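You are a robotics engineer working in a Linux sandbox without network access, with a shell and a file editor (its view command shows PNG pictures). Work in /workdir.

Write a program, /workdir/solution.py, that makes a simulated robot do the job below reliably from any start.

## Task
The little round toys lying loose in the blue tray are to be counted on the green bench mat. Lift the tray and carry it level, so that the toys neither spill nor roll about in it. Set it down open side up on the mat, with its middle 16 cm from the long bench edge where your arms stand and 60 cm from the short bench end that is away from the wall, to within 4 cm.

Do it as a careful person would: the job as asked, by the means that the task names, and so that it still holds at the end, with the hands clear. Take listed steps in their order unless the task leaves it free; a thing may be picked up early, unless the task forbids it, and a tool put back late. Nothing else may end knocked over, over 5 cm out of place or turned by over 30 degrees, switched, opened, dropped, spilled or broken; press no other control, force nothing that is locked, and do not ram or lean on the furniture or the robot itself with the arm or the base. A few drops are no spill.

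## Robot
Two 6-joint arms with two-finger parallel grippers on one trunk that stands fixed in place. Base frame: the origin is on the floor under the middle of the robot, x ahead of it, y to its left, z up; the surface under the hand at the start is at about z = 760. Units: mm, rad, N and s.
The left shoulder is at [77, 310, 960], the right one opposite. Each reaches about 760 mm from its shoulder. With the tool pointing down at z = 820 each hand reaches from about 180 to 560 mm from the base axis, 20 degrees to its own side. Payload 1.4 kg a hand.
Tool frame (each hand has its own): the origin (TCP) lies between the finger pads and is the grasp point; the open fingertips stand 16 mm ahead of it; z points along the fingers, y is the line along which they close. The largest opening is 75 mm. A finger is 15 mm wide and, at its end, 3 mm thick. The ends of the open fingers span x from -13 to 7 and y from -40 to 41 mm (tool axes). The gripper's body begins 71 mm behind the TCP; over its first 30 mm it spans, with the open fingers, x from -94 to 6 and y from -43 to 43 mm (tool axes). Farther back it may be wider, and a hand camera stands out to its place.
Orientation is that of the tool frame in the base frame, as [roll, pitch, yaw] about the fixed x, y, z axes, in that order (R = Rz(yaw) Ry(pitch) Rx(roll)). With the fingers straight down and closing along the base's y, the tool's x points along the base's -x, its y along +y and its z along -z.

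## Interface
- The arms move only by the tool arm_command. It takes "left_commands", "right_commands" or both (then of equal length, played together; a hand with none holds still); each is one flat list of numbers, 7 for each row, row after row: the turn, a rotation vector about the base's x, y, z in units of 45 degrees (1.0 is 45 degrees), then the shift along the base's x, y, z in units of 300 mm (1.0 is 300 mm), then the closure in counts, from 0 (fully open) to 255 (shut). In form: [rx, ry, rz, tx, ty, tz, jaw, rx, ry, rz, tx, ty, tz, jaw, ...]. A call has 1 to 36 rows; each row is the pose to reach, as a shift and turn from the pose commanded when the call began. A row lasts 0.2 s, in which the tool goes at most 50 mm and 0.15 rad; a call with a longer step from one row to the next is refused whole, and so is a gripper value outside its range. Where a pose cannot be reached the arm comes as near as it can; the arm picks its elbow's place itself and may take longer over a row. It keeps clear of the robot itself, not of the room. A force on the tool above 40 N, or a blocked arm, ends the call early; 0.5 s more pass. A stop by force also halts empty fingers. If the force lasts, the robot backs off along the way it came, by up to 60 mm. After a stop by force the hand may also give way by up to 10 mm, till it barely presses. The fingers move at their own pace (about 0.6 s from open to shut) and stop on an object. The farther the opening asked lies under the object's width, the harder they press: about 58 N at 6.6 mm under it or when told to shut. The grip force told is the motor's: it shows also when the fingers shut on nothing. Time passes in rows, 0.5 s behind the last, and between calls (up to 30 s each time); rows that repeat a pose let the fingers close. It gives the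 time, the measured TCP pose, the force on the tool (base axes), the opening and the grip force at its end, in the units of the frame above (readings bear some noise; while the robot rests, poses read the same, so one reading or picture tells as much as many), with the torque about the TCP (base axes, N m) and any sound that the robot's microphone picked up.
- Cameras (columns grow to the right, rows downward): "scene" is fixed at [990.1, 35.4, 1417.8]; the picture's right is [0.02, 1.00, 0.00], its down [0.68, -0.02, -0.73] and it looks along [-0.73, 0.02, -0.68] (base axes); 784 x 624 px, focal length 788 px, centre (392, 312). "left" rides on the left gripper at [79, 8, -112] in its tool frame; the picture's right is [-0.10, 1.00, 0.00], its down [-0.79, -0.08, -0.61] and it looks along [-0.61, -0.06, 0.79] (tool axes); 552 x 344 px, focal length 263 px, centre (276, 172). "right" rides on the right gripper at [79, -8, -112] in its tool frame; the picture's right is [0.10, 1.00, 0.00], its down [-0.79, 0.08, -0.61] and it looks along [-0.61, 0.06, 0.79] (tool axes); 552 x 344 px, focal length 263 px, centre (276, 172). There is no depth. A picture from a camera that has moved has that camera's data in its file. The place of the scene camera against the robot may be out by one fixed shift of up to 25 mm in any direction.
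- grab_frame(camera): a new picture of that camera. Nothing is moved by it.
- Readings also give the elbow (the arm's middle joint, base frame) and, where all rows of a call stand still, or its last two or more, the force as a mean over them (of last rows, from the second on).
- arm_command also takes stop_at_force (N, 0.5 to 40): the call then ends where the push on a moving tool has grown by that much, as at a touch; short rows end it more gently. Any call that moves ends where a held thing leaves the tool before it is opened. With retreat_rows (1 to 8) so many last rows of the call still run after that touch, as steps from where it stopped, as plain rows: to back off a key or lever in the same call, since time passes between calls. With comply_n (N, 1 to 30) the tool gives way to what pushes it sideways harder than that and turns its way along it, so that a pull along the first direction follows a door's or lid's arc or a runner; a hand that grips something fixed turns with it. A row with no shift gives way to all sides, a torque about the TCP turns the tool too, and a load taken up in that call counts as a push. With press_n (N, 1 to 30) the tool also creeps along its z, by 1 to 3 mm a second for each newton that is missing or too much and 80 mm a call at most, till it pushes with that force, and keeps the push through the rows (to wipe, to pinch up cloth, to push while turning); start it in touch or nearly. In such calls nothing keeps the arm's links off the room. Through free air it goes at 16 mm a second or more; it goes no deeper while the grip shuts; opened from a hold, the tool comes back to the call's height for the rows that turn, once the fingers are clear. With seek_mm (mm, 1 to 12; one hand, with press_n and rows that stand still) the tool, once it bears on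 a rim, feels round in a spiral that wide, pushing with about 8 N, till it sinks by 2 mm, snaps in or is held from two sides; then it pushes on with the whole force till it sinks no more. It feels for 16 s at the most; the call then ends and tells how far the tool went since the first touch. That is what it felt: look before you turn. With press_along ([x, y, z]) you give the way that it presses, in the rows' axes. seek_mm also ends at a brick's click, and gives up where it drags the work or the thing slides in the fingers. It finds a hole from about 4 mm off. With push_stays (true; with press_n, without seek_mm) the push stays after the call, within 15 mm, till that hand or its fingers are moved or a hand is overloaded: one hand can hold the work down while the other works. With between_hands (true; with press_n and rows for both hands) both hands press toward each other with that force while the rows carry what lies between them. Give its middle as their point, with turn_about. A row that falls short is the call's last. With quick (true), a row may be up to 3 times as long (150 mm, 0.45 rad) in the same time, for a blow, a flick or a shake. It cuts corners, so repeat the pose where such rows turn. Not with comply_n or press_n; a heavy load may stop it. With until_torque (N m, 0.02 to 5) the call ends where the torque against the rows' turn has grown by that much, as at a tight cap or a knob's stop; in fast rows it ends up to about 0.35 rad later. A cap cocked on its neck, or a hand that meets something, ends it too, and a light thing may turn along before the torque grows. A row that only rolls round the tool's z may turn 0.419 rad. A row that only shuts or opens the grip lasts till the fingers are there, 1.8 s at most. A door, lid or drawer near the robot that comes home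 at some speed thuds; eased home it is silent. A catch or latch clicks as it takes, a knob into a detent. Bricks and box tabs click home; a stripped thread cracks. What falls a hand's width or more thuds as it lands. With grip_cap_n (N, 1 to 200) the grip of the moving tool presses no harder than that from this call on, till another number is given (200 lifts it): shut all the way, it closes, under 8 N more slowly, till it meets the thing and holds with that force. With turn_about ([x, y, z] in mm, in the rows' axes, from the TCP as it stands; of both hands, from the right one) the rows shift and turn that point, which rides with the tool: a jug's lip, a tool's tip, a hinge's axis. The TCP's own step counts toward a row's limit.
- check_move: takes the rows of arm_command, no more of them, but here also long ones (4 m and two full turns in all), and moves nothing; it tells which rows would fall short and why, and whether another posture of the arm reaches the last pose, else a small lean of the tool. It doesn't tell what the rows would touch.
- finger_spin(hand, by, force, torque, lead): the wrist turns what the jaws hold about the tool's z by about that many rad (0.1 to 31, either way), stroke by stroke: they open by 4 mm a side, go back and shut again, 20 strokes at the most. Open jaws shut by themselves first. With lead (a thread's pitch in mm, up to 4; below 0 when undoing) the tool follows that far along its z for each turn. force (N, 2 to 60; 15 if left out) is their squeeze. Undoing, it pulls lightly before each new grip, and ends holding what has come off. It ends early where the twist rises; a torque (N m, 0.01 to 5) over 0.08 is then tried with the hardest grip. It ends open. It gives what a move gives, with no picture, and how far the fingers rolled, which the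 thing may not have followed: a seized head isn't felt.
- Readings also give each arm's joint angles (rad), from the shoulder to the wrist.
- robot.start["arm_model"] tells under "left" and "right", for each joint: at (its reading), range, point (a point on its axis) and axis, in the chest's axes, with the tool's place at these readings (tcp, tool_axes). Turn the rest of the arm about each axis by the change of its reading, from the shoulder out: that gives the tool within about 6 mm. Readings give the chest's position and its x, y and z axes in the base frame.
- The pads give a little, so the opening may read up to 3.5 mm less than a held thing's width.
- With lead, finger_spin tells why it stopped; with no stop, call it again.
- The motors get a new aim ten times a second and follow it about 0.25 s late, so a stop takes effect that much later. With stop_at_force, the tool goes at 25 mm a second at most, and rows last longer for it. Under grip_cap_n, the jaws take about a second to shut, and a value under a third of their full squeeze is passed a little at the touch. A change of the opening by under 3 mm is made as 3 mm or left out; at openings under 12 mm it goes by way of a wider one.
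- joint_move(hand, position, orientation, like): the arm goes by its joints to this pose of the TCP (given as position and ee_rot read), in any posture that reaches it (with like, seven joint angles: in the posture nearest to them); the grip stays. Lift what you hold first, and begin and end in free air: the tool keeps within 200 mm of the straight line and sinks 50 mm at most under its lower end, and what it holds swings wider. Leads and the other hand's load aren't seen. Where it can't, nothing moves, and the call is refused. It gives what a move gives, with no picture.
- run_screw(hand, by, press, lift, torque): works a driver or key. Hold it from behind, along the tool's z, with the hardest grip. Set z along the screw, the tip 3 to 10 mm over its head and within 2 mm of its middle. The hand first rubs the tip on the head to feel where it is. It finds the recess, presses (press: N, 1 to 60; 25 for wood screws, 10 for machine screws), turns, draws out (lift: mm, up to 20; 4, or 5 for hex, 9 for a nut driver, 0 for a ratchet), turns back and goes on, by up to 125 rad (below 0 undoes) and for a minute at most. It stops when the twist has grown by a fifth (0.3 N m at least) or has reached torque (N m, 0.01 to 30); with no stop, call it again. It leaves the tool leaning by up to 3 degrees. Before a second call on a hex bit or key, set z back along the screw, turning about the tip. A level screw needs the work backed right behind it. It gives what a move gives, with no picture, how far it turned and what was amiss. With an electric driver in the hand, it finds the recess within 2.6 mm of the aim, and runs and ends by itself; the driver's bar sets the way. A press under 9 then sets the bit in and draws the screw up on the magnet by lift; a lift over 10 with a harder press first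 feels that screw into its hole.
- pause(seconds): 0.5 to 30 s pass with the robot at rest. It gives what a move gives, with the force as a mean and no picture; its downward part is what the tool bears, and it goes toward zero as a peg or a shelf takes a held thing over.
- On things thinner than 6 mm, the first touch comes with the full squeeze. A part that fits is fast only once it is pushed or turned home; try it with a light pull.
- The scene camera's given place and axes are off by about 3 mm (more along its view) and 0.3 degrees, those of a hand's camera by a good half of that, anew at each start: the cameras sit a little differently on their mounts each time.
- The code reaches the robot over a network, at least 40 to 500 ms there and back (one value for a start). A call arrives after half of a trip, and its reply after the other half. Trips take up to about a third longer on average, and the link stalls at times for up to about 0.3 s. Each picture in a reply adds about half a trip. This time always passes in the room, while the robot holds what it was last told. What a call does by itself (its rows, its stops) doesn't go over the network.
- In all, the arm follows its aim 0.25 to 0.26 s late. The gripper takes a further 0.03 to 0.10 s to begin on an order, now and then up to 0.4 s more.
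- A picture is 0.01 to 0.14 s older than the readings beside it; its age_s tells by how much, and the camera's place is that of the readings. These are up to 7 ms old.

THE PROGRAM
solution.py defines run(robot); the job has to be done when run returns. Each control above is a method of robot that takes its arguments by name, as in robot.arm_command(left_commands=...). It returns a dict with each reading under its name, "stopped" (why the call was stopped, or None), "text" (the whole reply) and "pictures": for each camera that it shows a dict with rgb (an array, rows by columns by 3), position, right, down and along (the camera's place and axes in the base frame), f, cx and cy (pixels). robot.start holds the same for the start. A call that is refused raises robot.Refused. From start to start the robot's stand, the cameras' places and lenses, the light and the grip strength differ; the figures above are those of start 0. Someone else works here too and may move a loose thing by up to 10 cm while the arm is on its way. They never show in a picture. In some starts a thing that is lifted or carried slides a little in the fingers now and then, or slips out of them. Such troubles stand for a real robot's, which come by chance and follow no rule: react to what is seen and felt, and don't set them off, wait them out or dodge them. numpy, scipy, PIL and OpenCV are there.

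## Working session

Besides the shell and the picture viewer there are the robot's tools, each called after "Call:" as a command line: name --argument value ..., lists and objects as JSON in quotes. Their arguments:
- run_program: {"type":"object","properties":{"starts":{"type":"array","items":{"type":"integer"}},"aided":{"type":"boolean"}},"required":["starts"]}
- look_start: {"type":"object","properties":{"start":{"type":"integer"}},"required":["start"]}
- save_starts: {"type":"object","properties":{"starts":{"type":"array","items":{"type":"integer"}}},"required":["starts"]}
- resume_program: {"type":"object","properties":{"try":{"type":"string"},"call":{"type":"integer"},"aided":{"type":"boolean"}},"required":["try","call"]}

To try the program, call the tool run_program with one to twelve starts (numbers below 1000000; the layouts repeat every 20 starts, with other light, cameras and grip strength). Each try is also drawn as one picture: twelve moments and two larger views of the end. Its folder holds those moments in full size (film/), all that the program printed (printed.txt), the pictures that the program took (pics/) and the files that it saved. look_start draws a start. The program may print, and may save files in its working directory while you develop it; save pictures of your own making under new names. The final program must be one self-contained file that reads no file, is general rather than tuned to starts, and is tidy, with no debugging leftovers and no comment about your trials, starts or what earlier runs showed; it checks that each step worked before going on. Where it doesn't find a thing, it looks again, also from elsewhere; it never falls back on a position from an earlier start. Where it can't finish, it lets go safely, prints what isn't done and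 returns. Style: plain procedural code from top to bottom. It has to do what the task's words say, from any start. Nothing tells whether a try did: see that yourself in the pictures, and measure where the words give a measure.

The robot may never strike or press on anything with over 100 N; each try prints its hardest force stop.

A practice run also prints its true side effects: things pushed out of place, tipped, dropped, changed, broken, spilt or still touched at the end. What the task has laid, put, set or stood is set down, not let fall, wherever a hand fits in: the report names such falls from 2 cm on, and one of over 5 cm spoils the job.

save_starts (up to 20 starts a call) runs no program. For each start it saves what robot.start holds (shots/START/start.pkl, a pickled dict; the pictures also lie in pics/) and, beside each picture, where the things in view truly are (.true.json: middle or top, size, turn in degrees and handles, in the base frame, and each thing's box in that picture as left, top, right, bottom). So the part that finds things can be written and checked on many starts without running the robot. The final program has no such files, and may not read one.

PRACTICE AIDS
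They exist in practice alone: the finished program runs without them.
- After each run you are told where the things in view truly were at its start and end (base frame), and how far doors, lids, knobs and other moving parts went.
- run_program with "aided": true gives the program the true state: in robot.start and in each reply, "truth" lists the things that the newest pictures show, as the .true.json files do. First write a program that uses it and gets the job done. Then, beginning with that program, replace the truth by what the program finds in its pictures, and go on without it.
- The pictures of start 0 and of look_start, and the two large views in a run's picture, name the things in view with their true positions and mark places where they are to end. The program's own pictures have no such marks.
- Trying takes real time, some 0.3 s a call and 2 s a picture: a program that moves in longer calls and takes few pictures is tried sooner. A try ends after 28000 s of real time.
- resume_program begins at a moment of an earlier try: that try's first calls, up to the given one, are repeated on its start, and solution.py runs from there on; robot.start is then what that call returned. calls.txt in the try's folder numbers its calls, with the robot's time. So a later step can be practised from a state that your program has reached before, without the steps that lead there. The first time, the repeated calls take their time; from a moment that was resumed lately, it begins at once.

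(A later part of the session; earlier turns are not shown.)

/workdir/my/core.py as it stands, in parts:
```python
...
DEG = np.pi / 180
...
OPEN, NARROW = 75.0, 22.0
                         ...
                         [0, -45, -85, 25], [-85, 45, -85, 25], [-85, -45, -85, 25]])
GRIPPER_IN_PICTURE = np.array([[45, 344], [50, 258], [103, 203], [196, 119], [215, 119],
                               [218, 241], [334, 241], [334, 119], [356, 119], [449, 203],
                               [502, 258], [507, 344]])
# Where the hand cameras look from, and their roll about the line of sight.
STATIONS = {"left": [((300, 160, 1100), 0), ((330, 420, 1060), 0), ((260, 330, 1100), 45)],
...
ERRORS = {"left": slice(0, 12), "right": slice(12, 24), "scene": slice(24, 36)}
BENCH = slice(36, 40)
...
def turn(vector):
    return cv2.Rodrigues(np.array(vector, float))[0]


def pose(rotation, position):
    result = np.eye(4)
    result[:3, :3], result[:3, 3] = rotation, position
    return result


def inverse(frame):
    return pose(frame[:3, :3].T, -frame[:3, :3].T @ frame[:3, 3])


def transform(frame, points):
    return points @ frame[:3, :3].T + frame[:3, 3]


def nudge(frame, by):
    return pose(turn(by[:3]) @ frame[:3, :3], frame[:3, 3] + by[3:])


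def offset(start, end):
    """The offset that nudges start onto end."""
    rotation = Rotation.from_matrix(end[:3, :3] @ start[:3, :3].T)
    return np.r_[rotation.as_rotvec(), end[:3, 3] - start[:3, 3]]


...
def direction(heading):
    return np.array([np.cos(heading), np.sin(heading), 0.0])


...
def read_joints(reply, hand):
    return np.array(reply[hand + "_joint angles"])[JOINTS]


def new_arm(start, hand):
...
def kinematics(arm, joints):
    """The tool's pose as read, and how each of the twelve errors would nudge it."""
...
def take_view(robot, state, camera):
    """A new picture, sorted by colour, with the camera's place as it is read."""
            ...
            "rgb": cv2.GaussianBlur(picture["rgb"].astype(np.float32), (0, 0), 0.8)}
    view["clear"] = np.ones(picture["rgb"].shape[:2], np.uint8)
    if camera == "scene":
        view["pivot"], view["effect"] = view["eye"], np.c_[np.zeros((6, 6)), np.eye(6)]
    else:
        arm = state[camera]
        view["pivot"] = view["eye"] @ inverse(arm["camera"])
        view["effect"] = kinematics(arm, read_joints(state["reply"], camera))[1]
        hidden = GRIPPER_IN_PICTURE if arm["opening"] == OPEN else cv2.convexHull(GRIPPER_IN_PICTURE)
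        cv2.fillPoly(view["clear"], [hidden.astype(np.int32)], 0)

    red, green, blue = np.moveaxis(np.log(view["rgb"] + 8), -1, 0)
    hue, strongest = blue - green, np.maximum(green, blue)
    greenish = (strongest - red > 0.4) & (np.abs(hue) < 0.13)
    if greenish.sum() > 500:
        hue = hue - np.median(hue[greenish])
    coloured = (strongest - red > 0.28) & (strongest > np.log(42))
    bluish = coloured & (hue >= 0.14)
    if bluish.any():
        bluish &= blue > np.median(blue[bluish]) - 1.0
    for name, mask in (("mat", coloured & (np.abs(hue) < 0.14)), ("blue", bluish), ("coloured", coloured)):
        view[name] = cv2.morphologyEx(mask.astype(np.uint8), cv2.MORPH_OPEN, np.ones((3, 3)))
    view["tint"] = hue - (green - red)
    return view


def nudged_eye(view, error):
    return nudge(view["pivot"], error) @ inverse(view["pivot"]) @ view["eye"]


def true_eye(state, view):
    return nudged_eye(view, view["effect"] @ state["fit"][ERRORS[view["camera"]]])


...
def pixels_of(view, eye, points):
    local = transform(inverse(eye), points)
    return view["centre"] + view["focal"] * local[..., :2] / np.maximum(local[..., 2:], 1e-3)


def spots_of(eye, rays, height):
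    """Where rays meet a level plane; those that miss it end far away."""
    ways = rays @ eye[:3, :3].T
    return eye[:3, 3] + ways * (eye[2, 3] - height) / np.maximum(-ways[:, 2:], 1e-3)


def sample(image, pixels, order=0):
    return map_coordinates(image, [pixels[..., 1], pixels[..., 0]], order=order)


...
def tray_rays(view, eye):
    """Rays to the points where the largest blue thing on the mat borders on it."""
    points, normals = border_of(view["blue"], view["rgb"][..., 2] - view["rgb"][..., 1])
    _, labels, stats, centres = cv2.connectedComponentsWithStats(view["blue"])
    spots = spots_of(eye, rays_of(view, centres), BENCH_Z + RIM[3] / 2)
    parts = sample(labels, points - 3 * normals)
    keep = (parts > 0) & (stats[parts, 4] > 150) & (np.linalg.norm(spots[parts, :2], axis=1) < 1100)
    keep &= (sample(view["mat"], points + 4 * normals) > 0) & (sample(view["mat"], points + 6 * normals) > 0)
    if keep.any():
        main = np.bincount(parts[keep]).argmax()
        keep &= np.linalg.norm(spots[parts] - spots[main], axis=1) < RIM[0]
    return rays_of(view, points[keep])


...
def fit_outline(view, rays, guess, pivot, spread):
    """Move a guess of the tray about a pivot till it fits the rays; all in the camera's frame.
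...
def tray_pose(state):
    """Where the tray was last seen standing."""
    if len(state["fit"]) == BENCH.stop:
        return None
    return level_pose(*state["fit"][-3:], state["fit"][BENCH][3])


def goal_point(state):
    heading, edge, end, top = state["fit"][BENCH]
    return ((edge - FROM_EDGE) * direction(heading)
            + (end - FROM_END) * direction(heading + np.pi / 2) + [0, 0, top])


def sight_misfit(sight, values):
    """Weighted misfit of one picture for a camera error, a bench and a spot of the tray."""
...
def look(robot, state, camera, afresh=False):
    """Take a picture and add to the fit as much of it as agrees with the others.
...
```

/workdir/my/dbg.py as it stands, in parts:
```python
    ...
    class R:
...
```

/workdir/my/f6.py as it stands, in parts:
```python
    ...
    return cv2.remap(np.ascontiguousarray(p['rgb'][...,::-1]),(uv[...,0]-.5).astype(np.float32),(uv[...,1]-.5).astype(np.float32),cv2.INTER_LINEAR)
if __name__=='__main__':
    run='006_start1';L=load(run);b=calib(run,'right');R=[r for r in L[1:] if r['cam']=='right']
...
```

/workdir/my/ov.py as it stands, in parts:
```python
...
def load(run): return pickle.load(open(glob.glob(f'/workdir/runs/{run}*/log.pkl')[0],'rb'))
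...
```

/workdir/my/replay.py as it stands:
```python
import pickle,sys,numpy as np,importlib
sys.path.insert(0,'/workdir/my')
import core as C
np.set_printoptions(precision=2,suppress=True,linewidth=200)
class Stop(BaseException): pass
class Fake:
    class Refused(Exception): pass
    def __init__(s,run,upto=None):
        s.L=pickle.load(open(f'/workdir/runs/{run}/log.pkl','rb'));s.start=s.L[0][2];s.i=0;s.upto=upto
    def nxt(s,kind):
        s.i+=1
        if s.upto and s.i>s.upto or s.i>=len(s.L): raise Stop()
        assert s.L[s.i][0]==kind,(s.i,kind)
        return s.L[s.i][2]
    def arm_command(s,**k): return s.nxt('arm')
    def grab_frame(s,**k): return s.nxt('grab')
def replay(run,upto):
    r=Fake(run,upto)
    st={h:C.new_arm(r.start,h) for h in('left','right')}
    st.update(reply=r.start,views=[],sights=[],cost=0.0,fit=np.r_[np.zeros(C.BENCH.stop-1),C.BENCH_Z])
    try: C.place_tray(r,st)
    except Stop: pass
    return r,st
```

```bash
cd /workdir && cat > my/show.sh <<'EOF'
#!/bin/bash
sed -n "$2p" /workdir/runs/$1/dbg.txt | sed -E 's/array//g; s/trim \[[^]]*\]//; s/cpu[0-9.]*//; s/ b\[[^]]*\]//g; s/ +/ /g; s/\[ /[/g; s/\x27//g' | cut -c1-220
EOF
chmod +x my/show.sh; my/show.sh 009_start7 1,28; echo; my/show.sh 009_start11 1,22; grep -h plan runs/009_start{5,9,4,10}/dbg.txt
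```

```text
1 look scene [tray, edge] 40 dcost 2.0 tray [546.7 183.9 760.1 44.9 0. ] goal [599.8 248.5 760.1] h135.0 T[566, 170, 785]y-45 tilt0 [760, 810]
3 look right [tray, edge] 40 dcost 11.1 tray [559.5 161.8 760.4 45.1 0. ] goal [617.7 231.9 760.4] h135.2 T[566, 170, 785]y-45 tilt0 [760, 810]
5 look right [tray, edge] 40 dcost 3.9 tray [562.8 163.7 760.6 45.2 0. ] goal [618.5 231.2 760.6] h135.2 T[566, 170, 785]y-45 tilt0 [760, 810]
7 look right [tray, edge] 40 dcost 6.2 tray [564.3 161.5 760.9 45.3 0. ] goal [620.6 229.6 760.9] h135.2 T[566, 170, 785]y-45 tilt0 [760, 810]
9 look left [tray, edge] 40 dcost 1.5 tray [563.9 162.9 760.8 45.4 0. ] goal [619.8 230.8 760.8] h135.3 T[566, 170, 785]y-45 tilt0 [760, 810]
11 look left [tray] 40 dcost 7.2 tray [565.5 164.6 760.6 45.3 0. ] goal [619.6 230.4 760.6] h135.2 T[566, 170, 785]y-45 tilt0 [760, 810]
13 look left [tray, edge] 40 dcost 4.0 tray [566. 166.7 760.4 45.3 0. ] goal [618.7 231.1 760.4] h135.2 T[566, 170, 785]y-45 tilt0 [760, 810]
16 look right [end] None dcost 1.2 tray [565.8 166.4 760.5 45.3 0. ] goal [296.9 -92.7 760.5] h135.2 T[566, 170, 785]y-45 tilt0 [760, 810]
18 look right [end] None dcost 1.2 tray [565.7 166.2 760.6 45.3 0. ] goal [297.1 -92.7 760.6] h135.2 T[566, 170, 785]y-45 tilt0 [760, 810]
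20 look right [end] None dcost 1.1 tray [565.5 165.9 760.8 45.3 0. ] goal [297.1 -92.9 760.8] h135.2 T[566, 170, 785]y-45 tilt0 [760, 810]
23 look left [tray] 40 dcost 1.9 tray [565.5 166.3 760.7 45.3 0. ] goal [296.8 -92.8 760.7] h135.2 T[566, 170, 785]y-45 tilt0 [760, 810]
25 look right [tray, edge] 40 dcost 4.2 tray [565.4 165.6 760.6 45.3 0. ] goal [298.1 -92.4 760.6] h135.2 T[566, 170, 785]y-45 tilt0 [760, 810]
27 look right [tray, edge] 40 dcost 5.4 tray [565.7 166.2 760.6 45.3 0. ] goal [297.2 -93.1 760.6] h135.2 T[566, 170, 785]y-45 tilt0 [760, 810]
plan grip [0. 82.8 25. ] head 45 lean -0 place [309.2 -93.1 760.6 9.3 0. ] shift [12. 0. 0.] room 17 toycells 207
29 look left [tray, edge] 43 dcost 3.5 tray [566.1 166.5 760.7 44.9 0. ] goal [296.7 -92.6 760.7] h135.3 T[566, 170, 785]y-45 tilt0 [760, 810]
30 glide t62.9 True [507.7 225.1 847.7] err [0.3 -0.1 0.2] [-0.5 0.9 -0.4] gap 74.9 F [-6.0, 0.7, 0.1]
31 look left [tray, edge] 46 dcost 9.1 tray [567.4 168.4 760.7 45.1 0. ] goal [296.6 -92.5 760.7] h135.3 T[566, 170, 785]y-45 tilt0 [760, 810]
32 glide t64.7 True [508.8 226.8 830.7] err [0.2 0.1 -0.3] [-0.3 -0.2 -0.2] gap 22.2 F [0.2, -0.5, 1.3]
33 look left [edge] None dcost 0.2 tray [567.4 168.5 760.7 45.1 0. ] goal [296.5 -92.5 760.7] h135.3 T[566, 170, 785]y-45 tilt0 [760, 810]
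34 glide t67.2 True [508.4 226.7 890. ] err [0.2 0.3 -0.2] [-1.7 1.7 -1.6] gap 22.2 F [-5.1, 0.4, -3.3]
37 look left [tray] 46 dcost 5.1 tray [565.5 167.7 760.4 45.1 0. ] goal [295.9 -92.1 760.4] h135.3 T[566, 170, 785]y-45 tilt0 [760, 810]
39 look right [tray, edge] 46 dcost 3.0 tray [565.4 167.3 760.5 45.1 0. ] goal [296.1 -92. 760.5] h135.2 T[566, 170, 785]y-45 tilt0 [760, 810]
41 look right [tray, edge] 46 dcost 9.4 tray [566.1 168.2 760.5 45.2 0. ] goal [295.3 -92.9 760.5] h135.3 T[566, 170, 785]y-45 tilt0 [760, 810]
plan grip [0. 82.8 25. ] head 45 lean -0 place [307.3 -92.9 760.5 9.2 0. ] shift [12. 0. 0.] room 16 toycells 198
43 look left [tray, edge] 49 dcost 1.5 tray [565.6 167.5 760.5 45. 0. ] goal [295.2 -92.8 760.5] h135.3 T[566, 170, 785]y-45 tilt0 [760, 810]
44 glide t86.3 True [507.1 226. 847.5] err [0.3 0.3 -0.2] [-0.7 0.8 -0.4] gap 74.5 F [-6.3, 0.2, -0.3]
45 look left [tray, edge] 52 dcost 9.1 tray [566.6 168.9 760.5 45.1 0. ] goal [295.2 -92.9 760.5] h135.2 T[566, 170, 785]y-45 tilt0 [760, 810]
46 glide t88.2 True [507.9 227.3 830.5] err [0.2 -0.2 0. ] [-0. 0.4 0.9] gap 22.2 F [-0.2, -0.9, 1.3]

1 look scene [tray, edge] 40 dcost 5.3 tray [565.4 163.8 759.9 44.9 0. ] goal [618.9 229.7 759.9] h135.0 T[566, 170, 785]y-45 tilt0 [760, 810]
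3 look right [tray, edge] 40 dcost 11.4 tray [573.7 158.2 759.8 45.1 0. ] goal [626.1 223. 759.8] h135.1 T[566, 170, 785]y-45 tilt0 [760, 810]
5 look right [tray, edge] 40 dcost 16.4 tray [583.2 164.6 760. 45.2 0. ] goal [627.7 221.6 760. ] h135.1 T[566, 170, 785]y-45 tilt0 [760, 810]
7 look right [tray, edge] 40 dcost 10.1 tray [585.3 166.4 760. 45.2 0. ] goal [627.9 221.4 760. ] h135.1 T[566, 170, 785]y-45 tilt0 [760, 810]
9 look left [tray, edge] 40 dcost 11.9 tray [580.7 169.1 759.6 45.4 0. ] goal [625. 226.1 759.6] h135.4 T[566, 170, 785]y-45 tilt0 [760, 810]
11 look left [tray] 40 dcost 9.7 tray [576.6 172. 760. 45.7 0. ] goal [622.1 230.8 760. ] h135.6 T[566, 170, 785]y-45 tilt0 [760, 810]
13 look left [tray, edge] 40 dcost 23.0 tray [569.2 176. 759.9 46.1 0. ] goal [617.4 238.3 759.9] h136.1 T[566, 170, 785]y-45 tilt0 [760, 810]
16 look right [end] None dcost 4.5 tray [569. 175.5 760.2 46.1 0. ] goal [319.3 -71.4 760.2] h136.1 T[566, 170, 785]y-45 tilt0 [760, 810]
18 look right [end] None dcost 5.6 tray [568.8 174.6 759.9 46.1 0. ] goal [318.4 -73. 759.9] h136.1 T[566, 170, 785]y-45 tilt0 [760, 810]
20 look right [end] None dcost 2.6 tray [568.6 174.2 759.9 46.1 0. ] goal [319. -72.4 759.9] h136.1 T[566, 170, 785]y-45 tilt0 [760, 810]
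23 look left [tray] 40 dcost 4.1 tray [567.6 174.6 760. 46.2 0. ] goal [318.7 -71.7 760. ] h136.1 T[566, 170, 785]y-45 tilt0 [760, 810]
25 look right [tray, edge] 40 dcost 9.0 tray [567.3 175.3 760.2 46.1 0. ] goal [318.4 -70.5 760.2] h136.0 T[566, 170, 785]y-45 tilt0 [760, 810]
27 look right [tray, edge] 40 dcost 27.4 tray [568.2 177.1 759.7 46.2 0. ] goal [316.2 -72.7 759.7] h136.1 T[566, 170, 785]y-45 tilt0 [760, 810]
plan grip [0. 82.8 25. ] head 46 lean -0 place [324.2 -72.7 759.7 50.2 0. ] shift [8. 0. 0.] room 21 toycells 207
29 look left [tray, edge] 43 dcost 16.0 tray [565.8 179.5 760. 46.1 0. ] goal [314.5 -70.3 760. ] h136.3 T[566, 170, 785]y-45 tilt0 [760, 810]
30 glide t64.1 True [506.1 236.9 847. ] err [0.1 -0.2 -0.1] [1.3 -0.1 0.2] gap 75.1 F [0.4, -0.2, 0.8]
31 look left [tray, edge] 46 dcost 9.9 tray [564.9 181.8 760.2 46.2 0. ] goal [314.1 -69.5 760.2] h136.4 T[566, 170, 785]y-45 tilt0 [760, 810]
32 glide t66.4 True [505.1 239.1 830.2] err [0.2 0.2 0.2] [-0.8 1.5 -2.9] gap 21.8 F [1.1, 0.2, 1.7]
33 look left [tray, edge] 49 dcost 4.3 tray [565.2 182.4 760.3 46.3 0. ] goal [314. -69.1 760.3] h136.4 T[566, 170, 785]y-45 tilt0 [760, 810]
34 glide t68.2 True [505.3 239.6 830.3] err [0.2 0.2 0.1] [-0.5 0.9 -1. ] gap 21.8 F [-4.8, -0.7, 0.1]
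35 glide t70.4 True [505.3 239.6 805.3] err [0.1 -0. 0.1] [-0.1 0.7 1.1] gap 21.8 F [0.3, -0.6, 1.7]
36 glide t72.4 True [505.3 239.6 785.3] err [0.1 -0.1 0.1] [-0.6 0.7 0.1] gap 21.8 F [-1.0, -0.5, 1.9]
plan cpu0.7 grip [ 0.  82.8 25. ] head 45 lean -0 place [ 317.6 -130.6  760.5   17.     0. ] shift [12.  4.  0.] room 20 toycells 201
plan cpu1.8 grip [ 0.  82.8 25. ] head 44 lean -0 place [298.1 -89.1 760.9   4.5   0. ] shift [20. 12.  0.] room 11 toycells 206
plan cpu2.1 grip [ 0.  82.8 25. ] head 45 lean -0 place [301.9 -88.2 760.5   5.    0. ] shift [16.  8.  0.] room 14 toycells 207
plan cpu0.4 grip [ 0.  82.8 25. ] head 45 lean 10 place [ 322.8 -132.8  761.    36.7    0. ] shift [4. 0. 0.] room 20 toycells 215
```

```bash
cd /workdir && python3 - <<'EOF'
import cv2,glob,numpy as np
ims=[]
for s in (4,5,9,11,7,10):
    im=cv2.imread(sorted(glob.glob(f'runs/009_start{s}/room*.png'))[0])[150:,250:800].copy();cv2.putText(im,str(s),(5,25),0,0.9,(0,255,255),2);ims.append(im)
cv2.imwrite('my/v.png',np.vstack([np.hstack(ims[k:k+3]) for k in (0,3)]))
EOF
```

```text
(no output)
```

View /workdir/my/v.png

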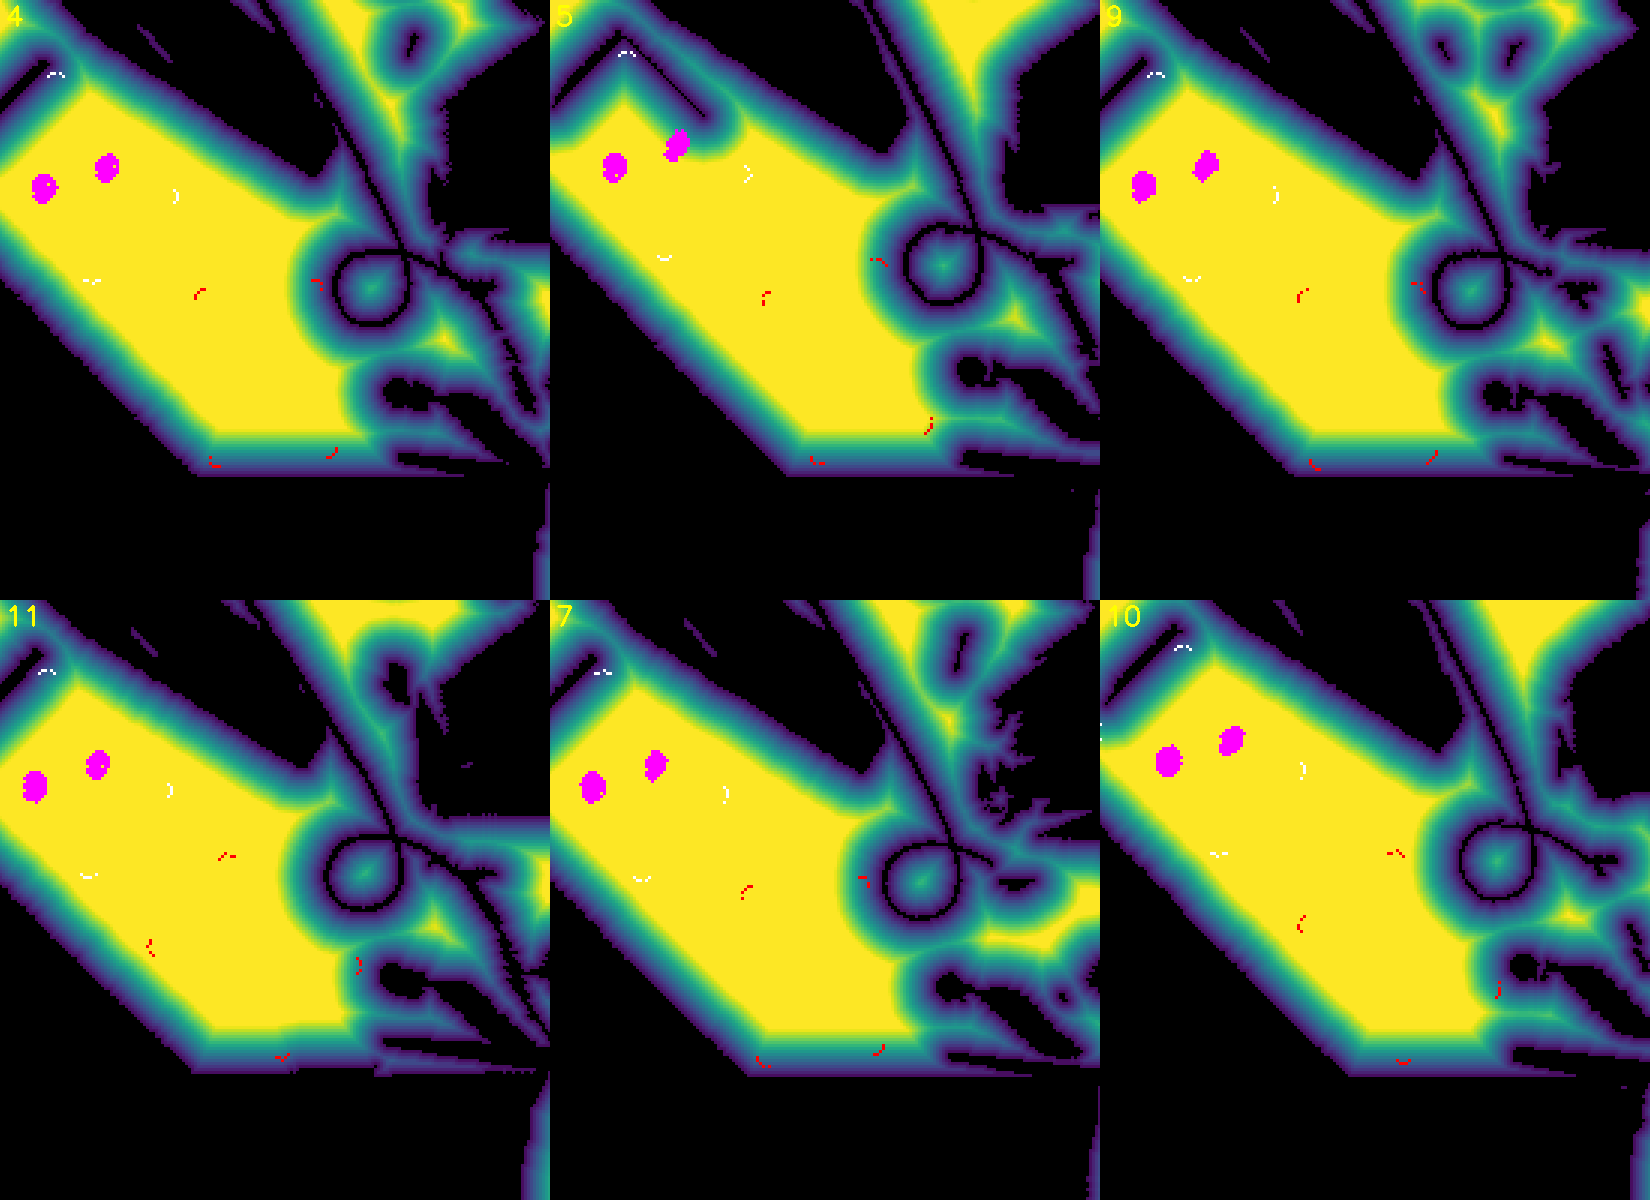

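```bash
cd /workdir && cat > my/t4.py <<'EOF'
from replay import *
import cv2
def overlay(v,rays,ex,poses,sc=2):
    im=v['rgb'].astype(np.uint8)[...,::-1].copy();im=cv2.resize(im,None,fx=sc,fy=sc)
    px=rays[:,:2]/rays[:,2:]*v['focal']+v['centre']
    for p,e in zip(px,ex): cv2.circle(im,tuple((p*sc+.5).astype(int)),2,(0,255,0) if e else (0,0,255),-1)
    for T,c in zip(poses,((0,255,255),(255,255,255))):
        for p in C.pixels_of(v,np.eye(4),C.transform(T,C.TRAY_SHAPE)):
            if abs(p).max()<2000: cv2.circle(im,tuple((p*sc).astype(int)),2,c,-1)
    return im
if __name__=='__main__':
    run,i=sys.argv[1],int(sys.argv[2])
    r,st=replay(run,i-1);r.upto=None;r.i=i-1
    cam=r.L[i][1]['camera']
    v=C.take_view(r,st,cam);eye=C.true_eye(st,v)
    rays=C.tray_rays(v,eye);print(len(rays))
    g=C.inverse(eye)@C.tray_pose(st)
    tray,cost,ex=C.fit_outline(v,rays,g,g,[3*C.DEG,3*C.DEG,30*C.DEG,80,80,15]);print(ex.mean())
    m=np.dstack([v['blue']*255,v['mat']*255,v['clear']*80]).astype(np.uint8)
    cv2.imwrite('/workdir/my/v.png',np.hstack([overlay(v,rays,ex,[g,tray]),np.pad(m,((0,344),(0,0),(0,0)))]))
EOF
cd my; python3 t4.py 009_start7 33
```

```text
294
0.6564625850340136
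```

View /workdir/my/v.png

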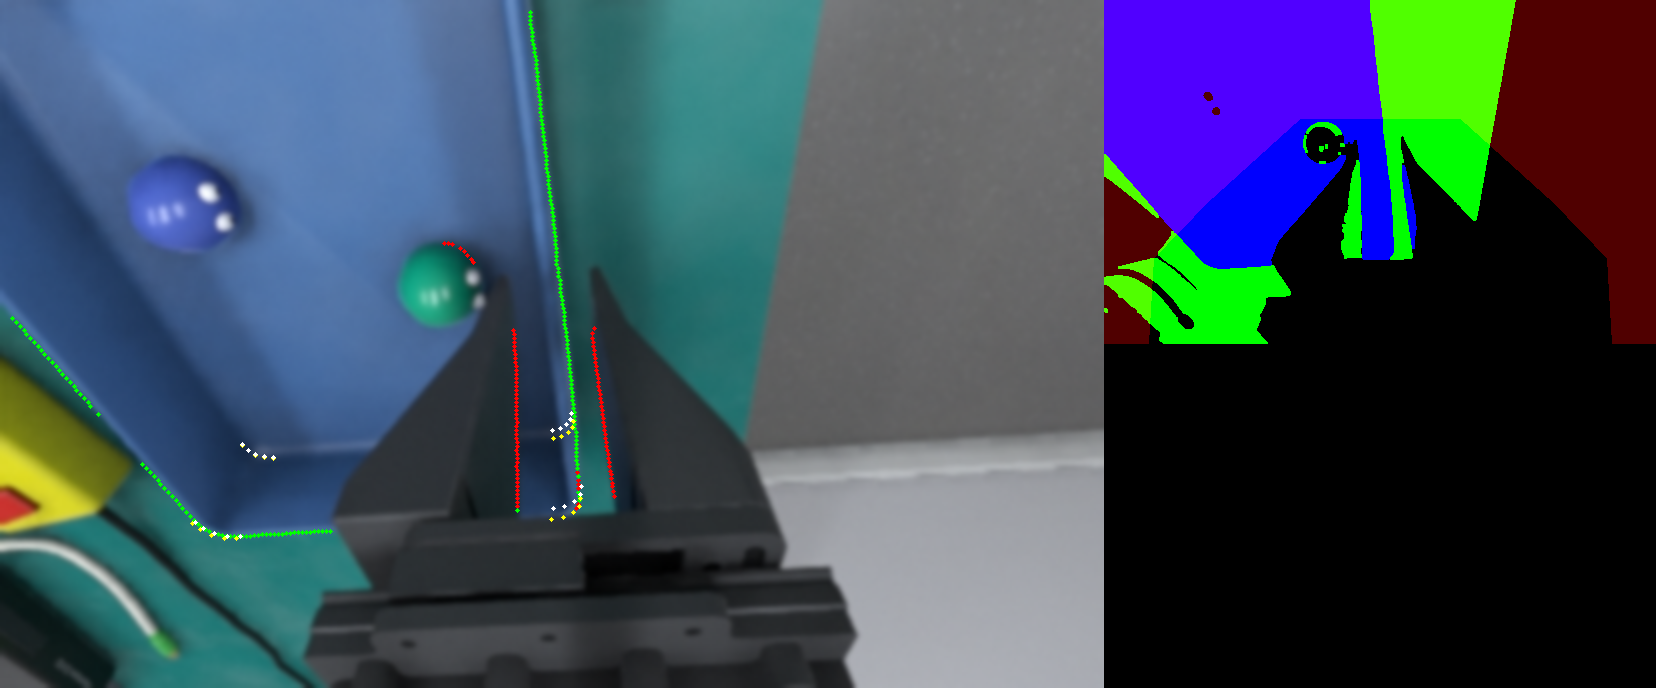

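```bash
cd /workdir && cat > my/t5.py <<'EOF'
from replay import *
import cv2,glob
FINGER=np.array([[8,0,17],[8,4,17],[-13,0,17],[-13,4,17],[13,0,-67],[13,24,-67],[13,22,-52],[-40,0,-67],[-40,24,-67]],float)
BODY=np.array([[x,y,z] for x in(-20,20) for y in(-44,44) for z in(-90,-66)],float)
ims=[]
for run,i in(('009_start7',33),('009_start7',29),('009_start9',41),('009_start11',5),('009_start12',5),('009_start5',33)):
    L=pickle.load(open(f'/workdir/runs/{run}/log.pkl','rb'));cam=L[i][1]['camera'];p=L[i][2]['pictures'][cam]
    arm=C.new_arm(L[0][2],cam);gap=L[i-1][2][cam+'_finger_gap']
    print(run,cam,p['f'],p['cx'],p['cy'],p['rgb'].shape,arm['camera'][:3,3],arm['camera'][:3,2],gap)
    v={'centre':np.array([p['cx'],p['cy']])-.5,'focal':p['f']}
    im=p['rgb'][...,::-1].copy()
    for pts in ((FINGER+[0,gap/2,0]),(FINGER+[0,gap/2,0])*[1,-1,1],BODY):
        h=cv2.convexHull(C.pixels_of(v,arm['camera'],pts).astype(np.int32));cv2.polylines(im,[h],True,(0,0,255),1)
    ims.append(im)
cv2.imwrite('/workdir/my/v.png',np.vstack([np.hstack(ims[k:k+3]) for k in (0,3)]))
EOF
cd my; python3 t5.py
```

```text
009_start7 left 262.8 276.0 172.0 (344, 552, 3) [  79.04    8.02 -112.71] [-0.61 -0.06  0.79] 22.2
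009_start7 left 262.8 276.0 172.0 (344, 552, 3) [  79.04    8.02 -112.71] [-0.61 -0.06  0.79] 74.9
009_start9 left 262.8 276.0 172.0 (344, 552, 3) [  78.93    7.64 -112.63] [-0.61 -0.06  0.79] 3.6
009_start11 right 262.8 276.0 172.0 (344, 552, 3) [  79.08   -7.79 -112.05] [-0.61  0.06  0.79] 75.1
009_start12 right 262.8 276.0 172.0 (344, 552, 3) [  79.07   -8.07 -112.03] [-0.61  0.06  0.79] 75.0
009_start5 left 262.8 276.0 172.0 (344, 552, 3) [  78.74    7.49 -112.53] [-0.61 -0.06  0.79] 22.3
```

View /workdir/my/v.png

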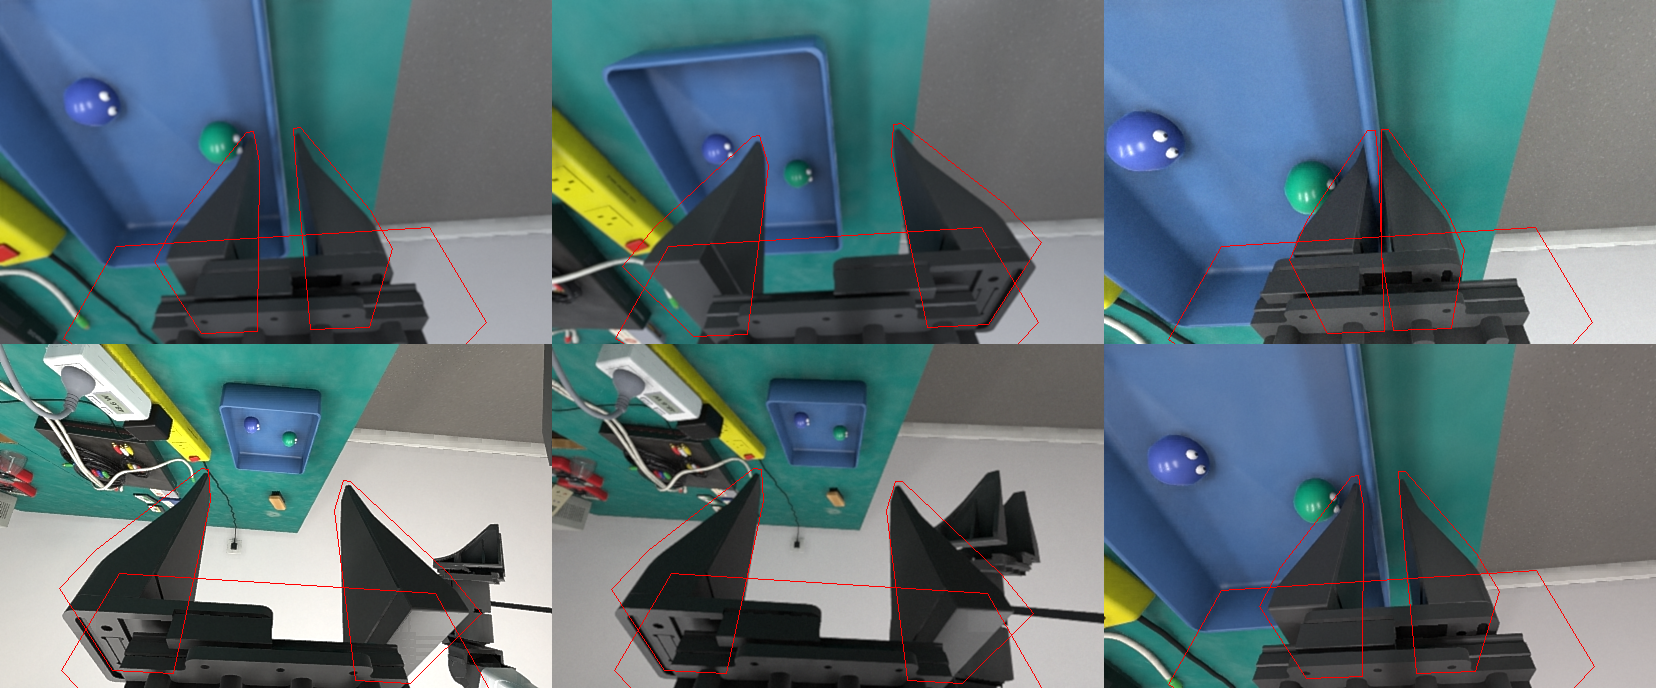

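```bash
cd /workdir && python3 - <<'EOF'
s=open('my/core.py').read()
def rep(a,b):
    global s
    assert s.count(a)==1,a
    s=s.replace(a,b)
i=s.index("GRIPPER_IN_PICTURE = ");j=s.index("# Where the hand cameras")
s=s[:i]+'''# Corners of the hand in its tool frame; those of a finger count from its inner face.
FINGER = np.array([[8, 0, 17], [8, 4, 17], [-13, 0, 17], [-13, 4, 17], [13, 22, -52],
                   [13, 0, -67], [13, 24, -67], [-60, 0, -67], [-60, 24, -67]])
PALM = np.array([[13, 26, -67], [13, -26, -67], [9, 42, -72], [9, -42, -72], [0, 42, -90], [0, -42, -90]])
'''+s[j:]
rep('''        hidden = GRIPPER_IN_PICTURE if arm["opening"] == OPEN else cv2.convexHull(GRIPPER_IN_PICTURE)
        cv2.fillPoly(view["clear"], [hidden.astype(np.int32)], 0)
''','''        finger = FINGER + [0, state["reply"][camera + "_finger_gap"] / 2, 0]
        for part in (finger, finger * [1, -1, 1], PALM):
            corners = pixels_of(view, arm["camera"], part).astype(np.int32)
            cv2.fillConvexPoly(view["clear"], cv2.convexHull(corners), 0)
        view["clear"] = cv2.erode(view["clear"], np.ones((11, 11)))
''')
rep('''    if bluish.any():
        bluish &= blue > np.median(blue[bluish]) - 1.0
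''','')
rep('''    bluish = coloured & (hue >= 0.14)
    for name, mask in (("mat", coloured & (np.abs(hue) < 0.14)), ("blue", bluish), ("coloured", coloured)):
        view[name] = cv2.morphologyEx(mask.astype(np.uint8), cv2.MORPH_OPEN, np.ones((3, 3)))
''','''    for name, mask in (("mat", np.abs(hue) < 0.14), ("blue", hue >= 0.14), ("coloured", True)):
        view[name] = cv2.morphologyEx((mask & coloured).astype(np.uint8), cv2.MORPH_OPEN, np.ones((3, 3)))
''')
rep('''    keep &= (sample(view["mat"], points + 4 * normals) > 0) & (sample(view["mat"], points + 6 * normals) > 0)
''','''    for mask, distance in (("clear", 0), ("mat", 4), ("mat", 6)):
        keep &= sample(view[mask], points + distance * normals) > 0
''')
open('my/core.py','w').write(s)
EOF
cat > my/data.py <<'EOF'
# collects the sights of logged runs together with the truth
from replay import *
import glob,os
GO={636:(361,-163),601:(325.5,-127.5),566:(290,-92)}
def collect(run,upto=33):
    r=Fake(run);L=r.L
    st={h:C.new_arm(r.start,h) for h in('left','right')}
    st.update(reply=r.start,views=[],sights=[],cost=0.0,fit=np.r_[np.zeros(C.BENCH.stop-1),C.BENCH_Z])
    t0=[t for t in r.start['truth'] if 'tray' in t['name']][0]
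    g=GO[min(GO,key=lambda x:abs(x-t0['centre'][0]))]
    hist={h:[C.read_joints(r.start,h)] for h in('left','right')}
    for i in range(1,upto+1):
        if L[i][0]=='arm':
            st['reply']=L[i][2]
            for h in hist:
                if h+'_commands' in L[i][1]: hist[h].append(C.read_joints(L[i][2],h))
            continue
        r.i=i-1;n=len(st['sights']);cam=L[i][1]['camera'];C.look(r,st,cam)
        if len(st['sights'])>n:
            s=st['sights'][-1];s['call']=i
            if cam!='scene':
                s['q']=C.read_joints(st['reply'],cam);s['dq']=hist[cam][-1]-hist[cam][-2]
    st['views']=[];st.pop('reply')
    return dict(state=st,tray=t0['centre'],goal=g,run=run)
if __name__=='__main__':
    D=pickle.load(open('data.pkl','rb')) if os.path.exists('data.pkl') and len(sys.argv)>2 else []
    for d in sorted(glob.glob(f'/workdir/runs/{sys.argv[1]}_*')):
        D.append(collect(d.split('/')[-1]));st=D[-1]['state']
        print(D[-1]['run'],len(st['sights']),'cost %.0f'%st['cost'],'goalerr',C.goal_point(st)[:2]-D[-1]['goal'],'trayerr',C.tray_pose(st)[:2,3]-D[-1]['tray'][:2],np.degrees(st['fit'][36]).round(1))
    pickle.dump(D,open('data.pkl','wb'))
EOF
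cd my; python3 data.py '00[789]'
```

```text
007_start0 16 cost 54 goalerr [-2.11 -4.44] trayerr [ 0.87 -4.39] 134.6
008_start1 16 cost 65 goalerr [1.42 0.75] trayerr [0.81 3.68] 135.2
008_start2 16 cost 70 goalerr [11.33  0.5 ] trayerr [ 8.02 -1.23] 134.9
008_start3 16 cost 69 goalerr [ 8.87 10.3 ] trayerr [-0.45  4.47] 135.3
009_start10 16 cost 46 goalerr [-7.44 -6.46] trayerr [ 0.05 -0.62] 134.6
009_start11 16 cost 179 goalerr [23.8 23.5] trayerr [-2.77 11.  ] 136.4
009_start12 16 cost 53 goalerr [-2.61 -4.03] trayerr [-0.14 -1.88] 134.7
009_start3 16 cost 71 goalerr [ 8.76 10.12] trayerr [-0.91  3.71] 135.2
009_start4 16 cost 69 goalerr [-4.11 -4.17] trayerr [-2.   -0.14] 134.9
009_start5 16 cost 65 goalerr [-20.42  -8.32] trayerr [-7.38  5.09] 134.8
009_start6 16 cost 73 goalerr [-0.24  2.6 ] trayerr [-5.58  2.26] 135.4
009_start7 16 cost 75 goalerr [ 6.07 -0.42] trayerr [ 0.4  -1.34] 135.2
009_start8 16 cost 48 goalerr [ 0.16 -0.32] trayerr [0.79 0.57] 134.8
009_start9 16 cost 80 goalerr [-10.97 -10.95] trayerr [ 2.71 -2.82] 134.2
```

```bash
cd /workdir/my && cat > t6.py <<'EOF'
from replay import *
from scipy.optimize import least_squares
D=pickle.load(open('data.pkl','rb'));DEG=C.DEG
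def truth_vals(d):
    g=np.r_[d['goal'],0];h=135*DEG
    return np.r_[h,g@C.direction(h)+160,g@C.direction(h+np.pi/2)+600,760,d['tray'][0],d['tray'][1],45*DEG]
def gravity(arm,q):
    frame,axes,points=arm['chest'],[],[]
    for axis,point,angle in zip(arm['axes'],arm['points'],q-arm['at']):
        axes.append(frame[:3,:3]@axis);points.append(C.transform(frame,point));R=C.turn(axis*angle);frame=frame@C.pose(R,point-R@point)
    tool=frame@arm['tool'];cg=C.transform(tool,np.array([0,0,-90.]))
    P=[(2,points[2],0.9),(3,points[3],0.7),(4,points[4],0.4),(6,cg,0.8)]
    return np.array([sum(m*axes[j]@np.cross(p-points[j],[0,0,-9.81])/1000 for k,p,m in P if k>j) for j in range(6)])
def linear(s,tv):
    # information form of one sight about the camera error
    e=np.zeros(6);steps=np.diag([1e-5]*3+[1e-2]*3)
    for it in range(8):
        f=C.sight_misfit(s,np.r_[e,tv])[3:];J=np.array([(C.sight_misfit(s,np.r_[e+st,tv])[3:]-f)/st.sum() for st in steps]).T
        P=np.diag(1/np.array([4*DEG]*3+[10]*3)**2)
        e=e-np.linalg.solve(J.T@J+P,J.T@f+P@e)
    return e,J,f-J@e   # misfit = J err + c
if __name__=='__main__':
  for d in D:
    if d['run'] in sys.argv[1:]:
        tv=truth_vals(d);st=d['state']
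        for s in st['sights']:
            if s['camera']=='scene':continue
            e,J,c=linear(s,tv);m=s['effect']@st['fit'][C.ERRORS[s['camera']]]
            print(s['call'],s['camera'][0],''.join(k[1] for k in('tray','edge','end') if k in s).ljust(2),np.degrees(s['q']).round(0),'err',np.degrees(e[:3]).round(1),e[3:].round(0),'model',np.degrees(m[:3]).round(1),m[3:].round(0),'g',gravity(st[s['camera']],s['q'])[1:].round(1))
EOF
python3 t6.py 009_start11 009_start5
```

```text
3 r rd [ 35. -40. 124.  49.  87. -47.] err [ 5.5 -4.4 -0.5] [-7. 16. 21.] model [ 5.6 -4.7  0.9] [ 1. 17. 15.] g [ 0.8  5.4  1.  -0.1  0.2]
5 r rd [ 41.  -5. 100.  55.  90.  -3.] err [ 5.2 -4.1 -1.1] [-3. 18. 14.] model [ 5.6 -4.4  0.4] [ 0. 22. 15.] g [ 4.6  5.2  0.6 -0.   0. ]
7 r rd [11. -3. 95. 67. 56.  4.] err [ 1.9 -5.7 -0.8] [1. 7. 7.] model [ 1.9 -5.3  0.6] [ 7. 13. 10.] g [ 4.5  4.9  0.3  0.3 -0.2]
9 l rd [ 24.  16.  76.  67. 100.  23.] err [ 3.9  1.3 -0.9] [ 2.  2. -4.] model [3.4 1.1 0.3] [-2. 11. -3.] g [7.  5.  0.4 0.  0. ]
11 l r  [-12.   2.  98.  59.  60. -50.] err [ 2.4  2.3 -0.9] [ 1. -4. -5.] model [2.6 2.2 0.5] [-7.  3. -5.] g [ 5.4  5.2  0.5  0.1 -0. ]
13 l rd [ 20. -26. 122.  46.  97. -47.] err [ 3.6  1.4 -0.6] [ 4.  5. -4.] model [3.4 1.1 1.3] [-3.  9. -4.] g [ 2.3  5.5  0.8 -0.3  0.2]
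16 r n  [-82. -21. 116.  85.  95.  41.] err [-8.2  3.9 -3.3] [-5. -5.  6.] model [-6.9 -1.  -0. ] [ 10. -19.  -3.] g [ 1.9  4.5 -0.1  0.2  0. ]
18 r n  [-100.  -14.  127.   70.   93.   38.] err [-8.8  5.5 -2.6] [-8. -8. 10.] model [-6.8  1.2 -0. ] [  5. -21.  -3.] g [ 2.6  4.4 -0.2  0.2  0. ]
20 r n  [-105.  -16.  113.   86.   94.   44.] err [-9.1  6.6 -2.4] [-8. -8.  8.] model [-6.7  1.6 -0. ] [  3. -21.  -3.] g [ 2.5  4.5 -0.2  0.2  0. ]
23 l r  [12. 16. 83. 58. 85. -6.] err [ 3.6  1.6 -1.1] [ 1. -1. -4.] model [3.2 1.5 0.4] [-4.  8. -4.] g [ 7.1  5.1  0.4  0.  -0. ]
25 r rd [ -1. -25. 116.  86.  73. -68.] err [ 0.3 -6.6 -1.4] [7. 3. 2.] model [ 0.3 -6.5  0. ] [18.  8.  1.] g [ 1.7  4.7  0.1 -0.1 -0. ]
27 r rd [ -9. -25. 111.  86.  59. -75.] err [-0.9 -6.  -0.7] [ 7. -6. 11.] model [-0.3 -6.   0.2] [15.  5.  4.] g [1.7 4.8 0.3 0.  0. ]
29 l rd [13. 36. 75. 67. 87. 60.] err [ 3.   1.8 -1.8] [ 0.  2. -1.] model [ 2.8  1.4 -0.6] [-4. 10. -4.] g [ 9.   4.7  0.   0.3 -0. ]
31 l rd [ 4. 50. 62. 66. 88. 51.] err [ 3.   2.4 -1.8] [-1. -4. -0.] model [ 2.5  1.9 -0.6] [-5.  9. -3.] g [10.2  4.6 -0.   0.3 -0. ]
33 l rd [ 4. 51. 65. 62. 88. 51.] err [ 2.8  2.4 -2. ] [-1. -2. -0.] model [ 2.5  1.9 -0.6] [-5.  9. -3.] g [10.2  4.6 -0.   0.3 -0. ]
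3 r rd [ 34. -39. 123.  48.  91. -43.] err [-2.3  3.9 -2.6] [  4. -12. -12.] model [-2.3  3.7 -2.9] [ -5.  -6. -11.] g [ 0.9  5.5  1.  -0.2  0.2]
5 r rd [ 42. -13. 101.  49.  91.   0.] err [-3.1  3.4 -2.8] [  4. -15.  -9.] model [-3.2  3.2 -2.8] [ -4.  -6. -11.] g [ 3.8  5.4  0.8 -0.   0. ]
7 r rd [11. -7. 97. 57. 55.  5.] err [-1.8  6.  -2.1] [ 2. -5. -9.] model [-2.   5.6 -2.3] [ -6.  -0. -10.] g [ 4.3  5.1  0.6  0.3 -0.2]
9 l rd [25. 16. 76. 66. 98. 19.] err [ 3.7  1.1 -1.5] [ 3.  2. -3.] model [ 3.6  1.  -1.9] [-4.  7. -3.] g [ 7.   5.   0.4  0.  -0. ]
11 l rd [-12.   4.  94.  59.  58. -52.] err [ 2.6  1.1 -1.7] [ 2. -5. -6.] model [ 2.8  1.3 -1.6] [-5.  0. -5.] g [ 5.8  5.2  0.5  0.1 -0. ]
13 l rd [ 21. -24. 119.  45.  96. -47.] err [ 3.8  0.8 -0.9] [ 5.  2. -4.] model [ 3.9  0.9 -0.9] [-3.  6. -3.] g [ 2.5  5.5  0.9 -0.2  0.2]
16 r n  [-81. -23. 117.  76.  94.  42.] err [ 3.4 -1.9  1.2] [ 2.  2. -3.] model [ 4.1  2.4 -2.2] [-7. 10. -3.] g [ 1.9  4.8  0.2  0.2 -0. ]
18 r n  [-100.  -18.  129.   61.   91.   38.] err [ 4.9 -3.4  1.2] [ 5.  5. -6.] model [ 4.8  1.1 -2.1] [-3. 12. -3.] g [ 2.5  4.7  0.1  0.2 -0. ]
20 r n  [-104.  -20.  114.   77.   92.   44.] err [ 4.8 -4.1  0.7] [ 5.  5. -4.] model [ 4.9  0.7 -2.2] [-2. 12. -3.] g [ 2.3  4.8  0.1  0.2 -0. ]
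23 l r  [15. 26. 70. 62. 85. -4.] err [ 3.6  1.3 -1.9] [ 3. -2. -3.] model [ 3.4  1.  -1.9] [-5.  5. -3.] g [ 8.2  5.1  0.4  0.  -0. ]
25 r d  [  4. -26. 118.  76.  78. -63.] err [-1.4  2.5 -3.6] [-1.  1.  1.] model [-2.2  4.7 -2.2] [-14.  -3.  -3.] g [ 1.8  4.9  0.3 -0.2  0. ]
27 r rd [ -6. -28. 114.  79.  61. -71.] err [-1.2  6.  -1.8] [-2. -7. -4.] model [-1.2  5.6 -2.1] [-14.   0.  -6.] g [ 1.5  4.9  0.4 -0.   0. ]
29 l rd [15. 47. 58. 73. 88. 63.] err [ 3.   1.7 -2.7] [ 1. -1. -2.] model [ 2.5  1.3 -2.9] [-8.  5. -3.] g [10.   4.8  0.1  0.3 -0. ]
31 l rd [ 8. 64. 37. 78. 88. 55.] err [ 2.6  2.  -2.7] [-2. -3. -2.] model [ 2.3  1.6 -2.9] [-8.  4. -3.] g [11.2  4.7  0.   0.3 -0. ]
33 l rd [ 7. 65. 41. 73. 88. 55.] err [ 2.6  2.2 -2.8] [-1. -2. -2.] model [ 2.3  1.6 -2.9] [-8.  4. -3.] g [11.2  4.7 -0.   0.3 -0. ]
```

```bash
cd /workdir/my && cat > t7.py <<'EOF'
from t6 import *
import itertools
def build(d,hand):
    tv=truth_vals(d);st=d['state'];arm=st[hand];S=[]
    for s in st['sights']:
        if s['camera']==hand:
            e,J,c=linear(s,tv);jit=J*C.PICTURE_SPREAD;W=np.linalg.cholesky(np.linalg.inv(np.eye(len(c))+jit@jit.T)).T
            S.append(dict(s=s,J=W@J,c=W@c,g=gravity(arm,s['q']),T=C.kinematics(arm,s['q'])[0]))
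    return arm,S,tv
def err(arm,x,o,mode):
    q=o['s']['q'];dq=x[:6]+x[12:18]*o['g']+x[18:24]*np.sign(o['s']['dq'])+x[24:30]*np.tanh(o['g']/0.2)+x[36:42]*q
    if mode=='lin': 
        return o['s']['effect']@np.r_[dq,x[6:12]]
    T=C.nudge(np.eye(4),x[30:36])
    B=C.pose(np.eye(3),arm['chest'][:3,3]+arm['points'][0])
    T=B@T@C.inverse(B)@C.kinematics(arm,q+dq)[0]@C.nudge(np.eye(4),x[6:12])
    return C.offset(o['T'],T)
base=np.r_[[2.5*DEG]*6,[.3*DEG]*3,[3.5]*3]
def spread(g=0,b=0,gs=0,m=0,k=0): return np.r_[base,np.array([0,1,1,3,3,3])*g*DEG,[b*DEG]*6,[gs*DEG]*6,[m*DEG]*3,[0]*3,[k]*6]
V={'lin':('lin',spread()),'exact':('ex',spread()),'grav':('ex',spread(g=.15)),'back':('ex',spread(b=.3)),'gsign':('ex',spread(gs=.3)),'mount':('ex',spread(m=.7)),'scale':('ex',spread(k=.01))}
def fit(arm,S,mode,sp):
    on=sp>0
    def X(y): x=np.zeros(len(sp));x[on]=y*sp[on];return x
    f=lambda y:np.concatenate([o['J']@err(arm,X(y),o,mode)+o['c'] for o in S]+[y])
    r=least_squares(f,np.zeros(on.sum()),max_nfev=8);return X(r.x),2*r.cost,np.linalg.slogdet(r.jac.T@r.jac)[1]
if __name__=='__main__':
  print(list(V));tot=0
  for d in D:
    row=[];row2=[];R=[]
    for name,(mode,sp) in V.items():
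        arm,S,tv=build(d,'right');x,c,ld=fit(arm,S,mode,sp)
        arm2,S2,_=build(d,'left');x2,c2,ld2=fit(arm2,S2,mode,sp)
        row.append(c+ld+c2+ld2)
        x,_,_=fit(arm,[o for o in S if 'end' not in o['s']],mode,sp)
        es=[]
        for o in S:
            if 'end' in o['s']:
                eye=C.nudged_eye(o['s'],err(arm,x,o,mode));es.append(C.spots_of(eye,o['s']['end'],760).mean(0)@C.direction(225*DEG)-tv[2])
        row2.append(np.mean(es))
    print(d['run'].ljust(12),np.round(row),np.round(row2));tot=tot+np.r_[row,np.array(row2)**2]
  print(tot[:len(V)]/len(D),np.sqrt(tot[len(V):]/len(D)))
EOF
python3 t7.py
```

```text
['lin', 'exact', 'grav', 'back', 'gsign', 'mount', 'scale']
007_start0   [171. 172. 178. 195. 176. 176. 185.] [ 5.  5.  6.  5.  6. 10.  6.]
008_start1   [190. 189. 193. 216. 194. 189. 196.] [-0. -0.  2.  1.  1. -1.  2.]
008_start2   [284. 284. 254. 276. 270. 261. 249.] [-10.  -9.  -7.  -8.  -9. -13.  -8.]
008_start3   [220. 218. 197. 226. 200. 197. 201.] [-13. -13. -11. -12. -12. -14. -12.]
009_start10  [223. 223. 219. 239. 216. 209. 218.] [10. 10. 10. 11. 11.  5.  9.]
009_start11  [652. 635. 399. 479. 442. 424. 379.] [-36. -35. -30. -30. -36. -35. -32.]
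009_start12  [204. 204. 210. 228. 207. 206. 216.] [6. 6. 7. 7. 7. 3. 7.]
009_start3   [223. 221. 202. 231. 206. 202. 206.] [-12. -12. -10. -12. -12. -12. -11.]
009_start4   [240. 241. 235. 263. 243. 240. 244.] [8. 8. 8. 8. 8. 9. 8.]
009_start5   [366. 379. 290. 343. 354. 296. 273.] [22. 22. 23. 20. 23. 25. 23.]
009_start6   [239. 242. 217. 244. 243. 250. 222.] [ 1.  1.  1.  2.  1. -2. -0.]
009_start7   [221. 221. 224. 242. 223. 223. 224.] [-4. -3. -4. -2. -4. -8. -5.]
009_start8   [201. 200. 207. 223. 204. 205. 212.] [0. 0. 2. 1. 1. 1. 1.]
009_start9   [271. 274. 257. 281. 268. 245. 254.] [15. 16. 16. 15. 16. 21. 14.]
[264.62 264.47 234.38 263.28 246.1  237.35 234.2 ] [13.65 13.57 12.65 12.41 13.84 14.94 12.87]
```

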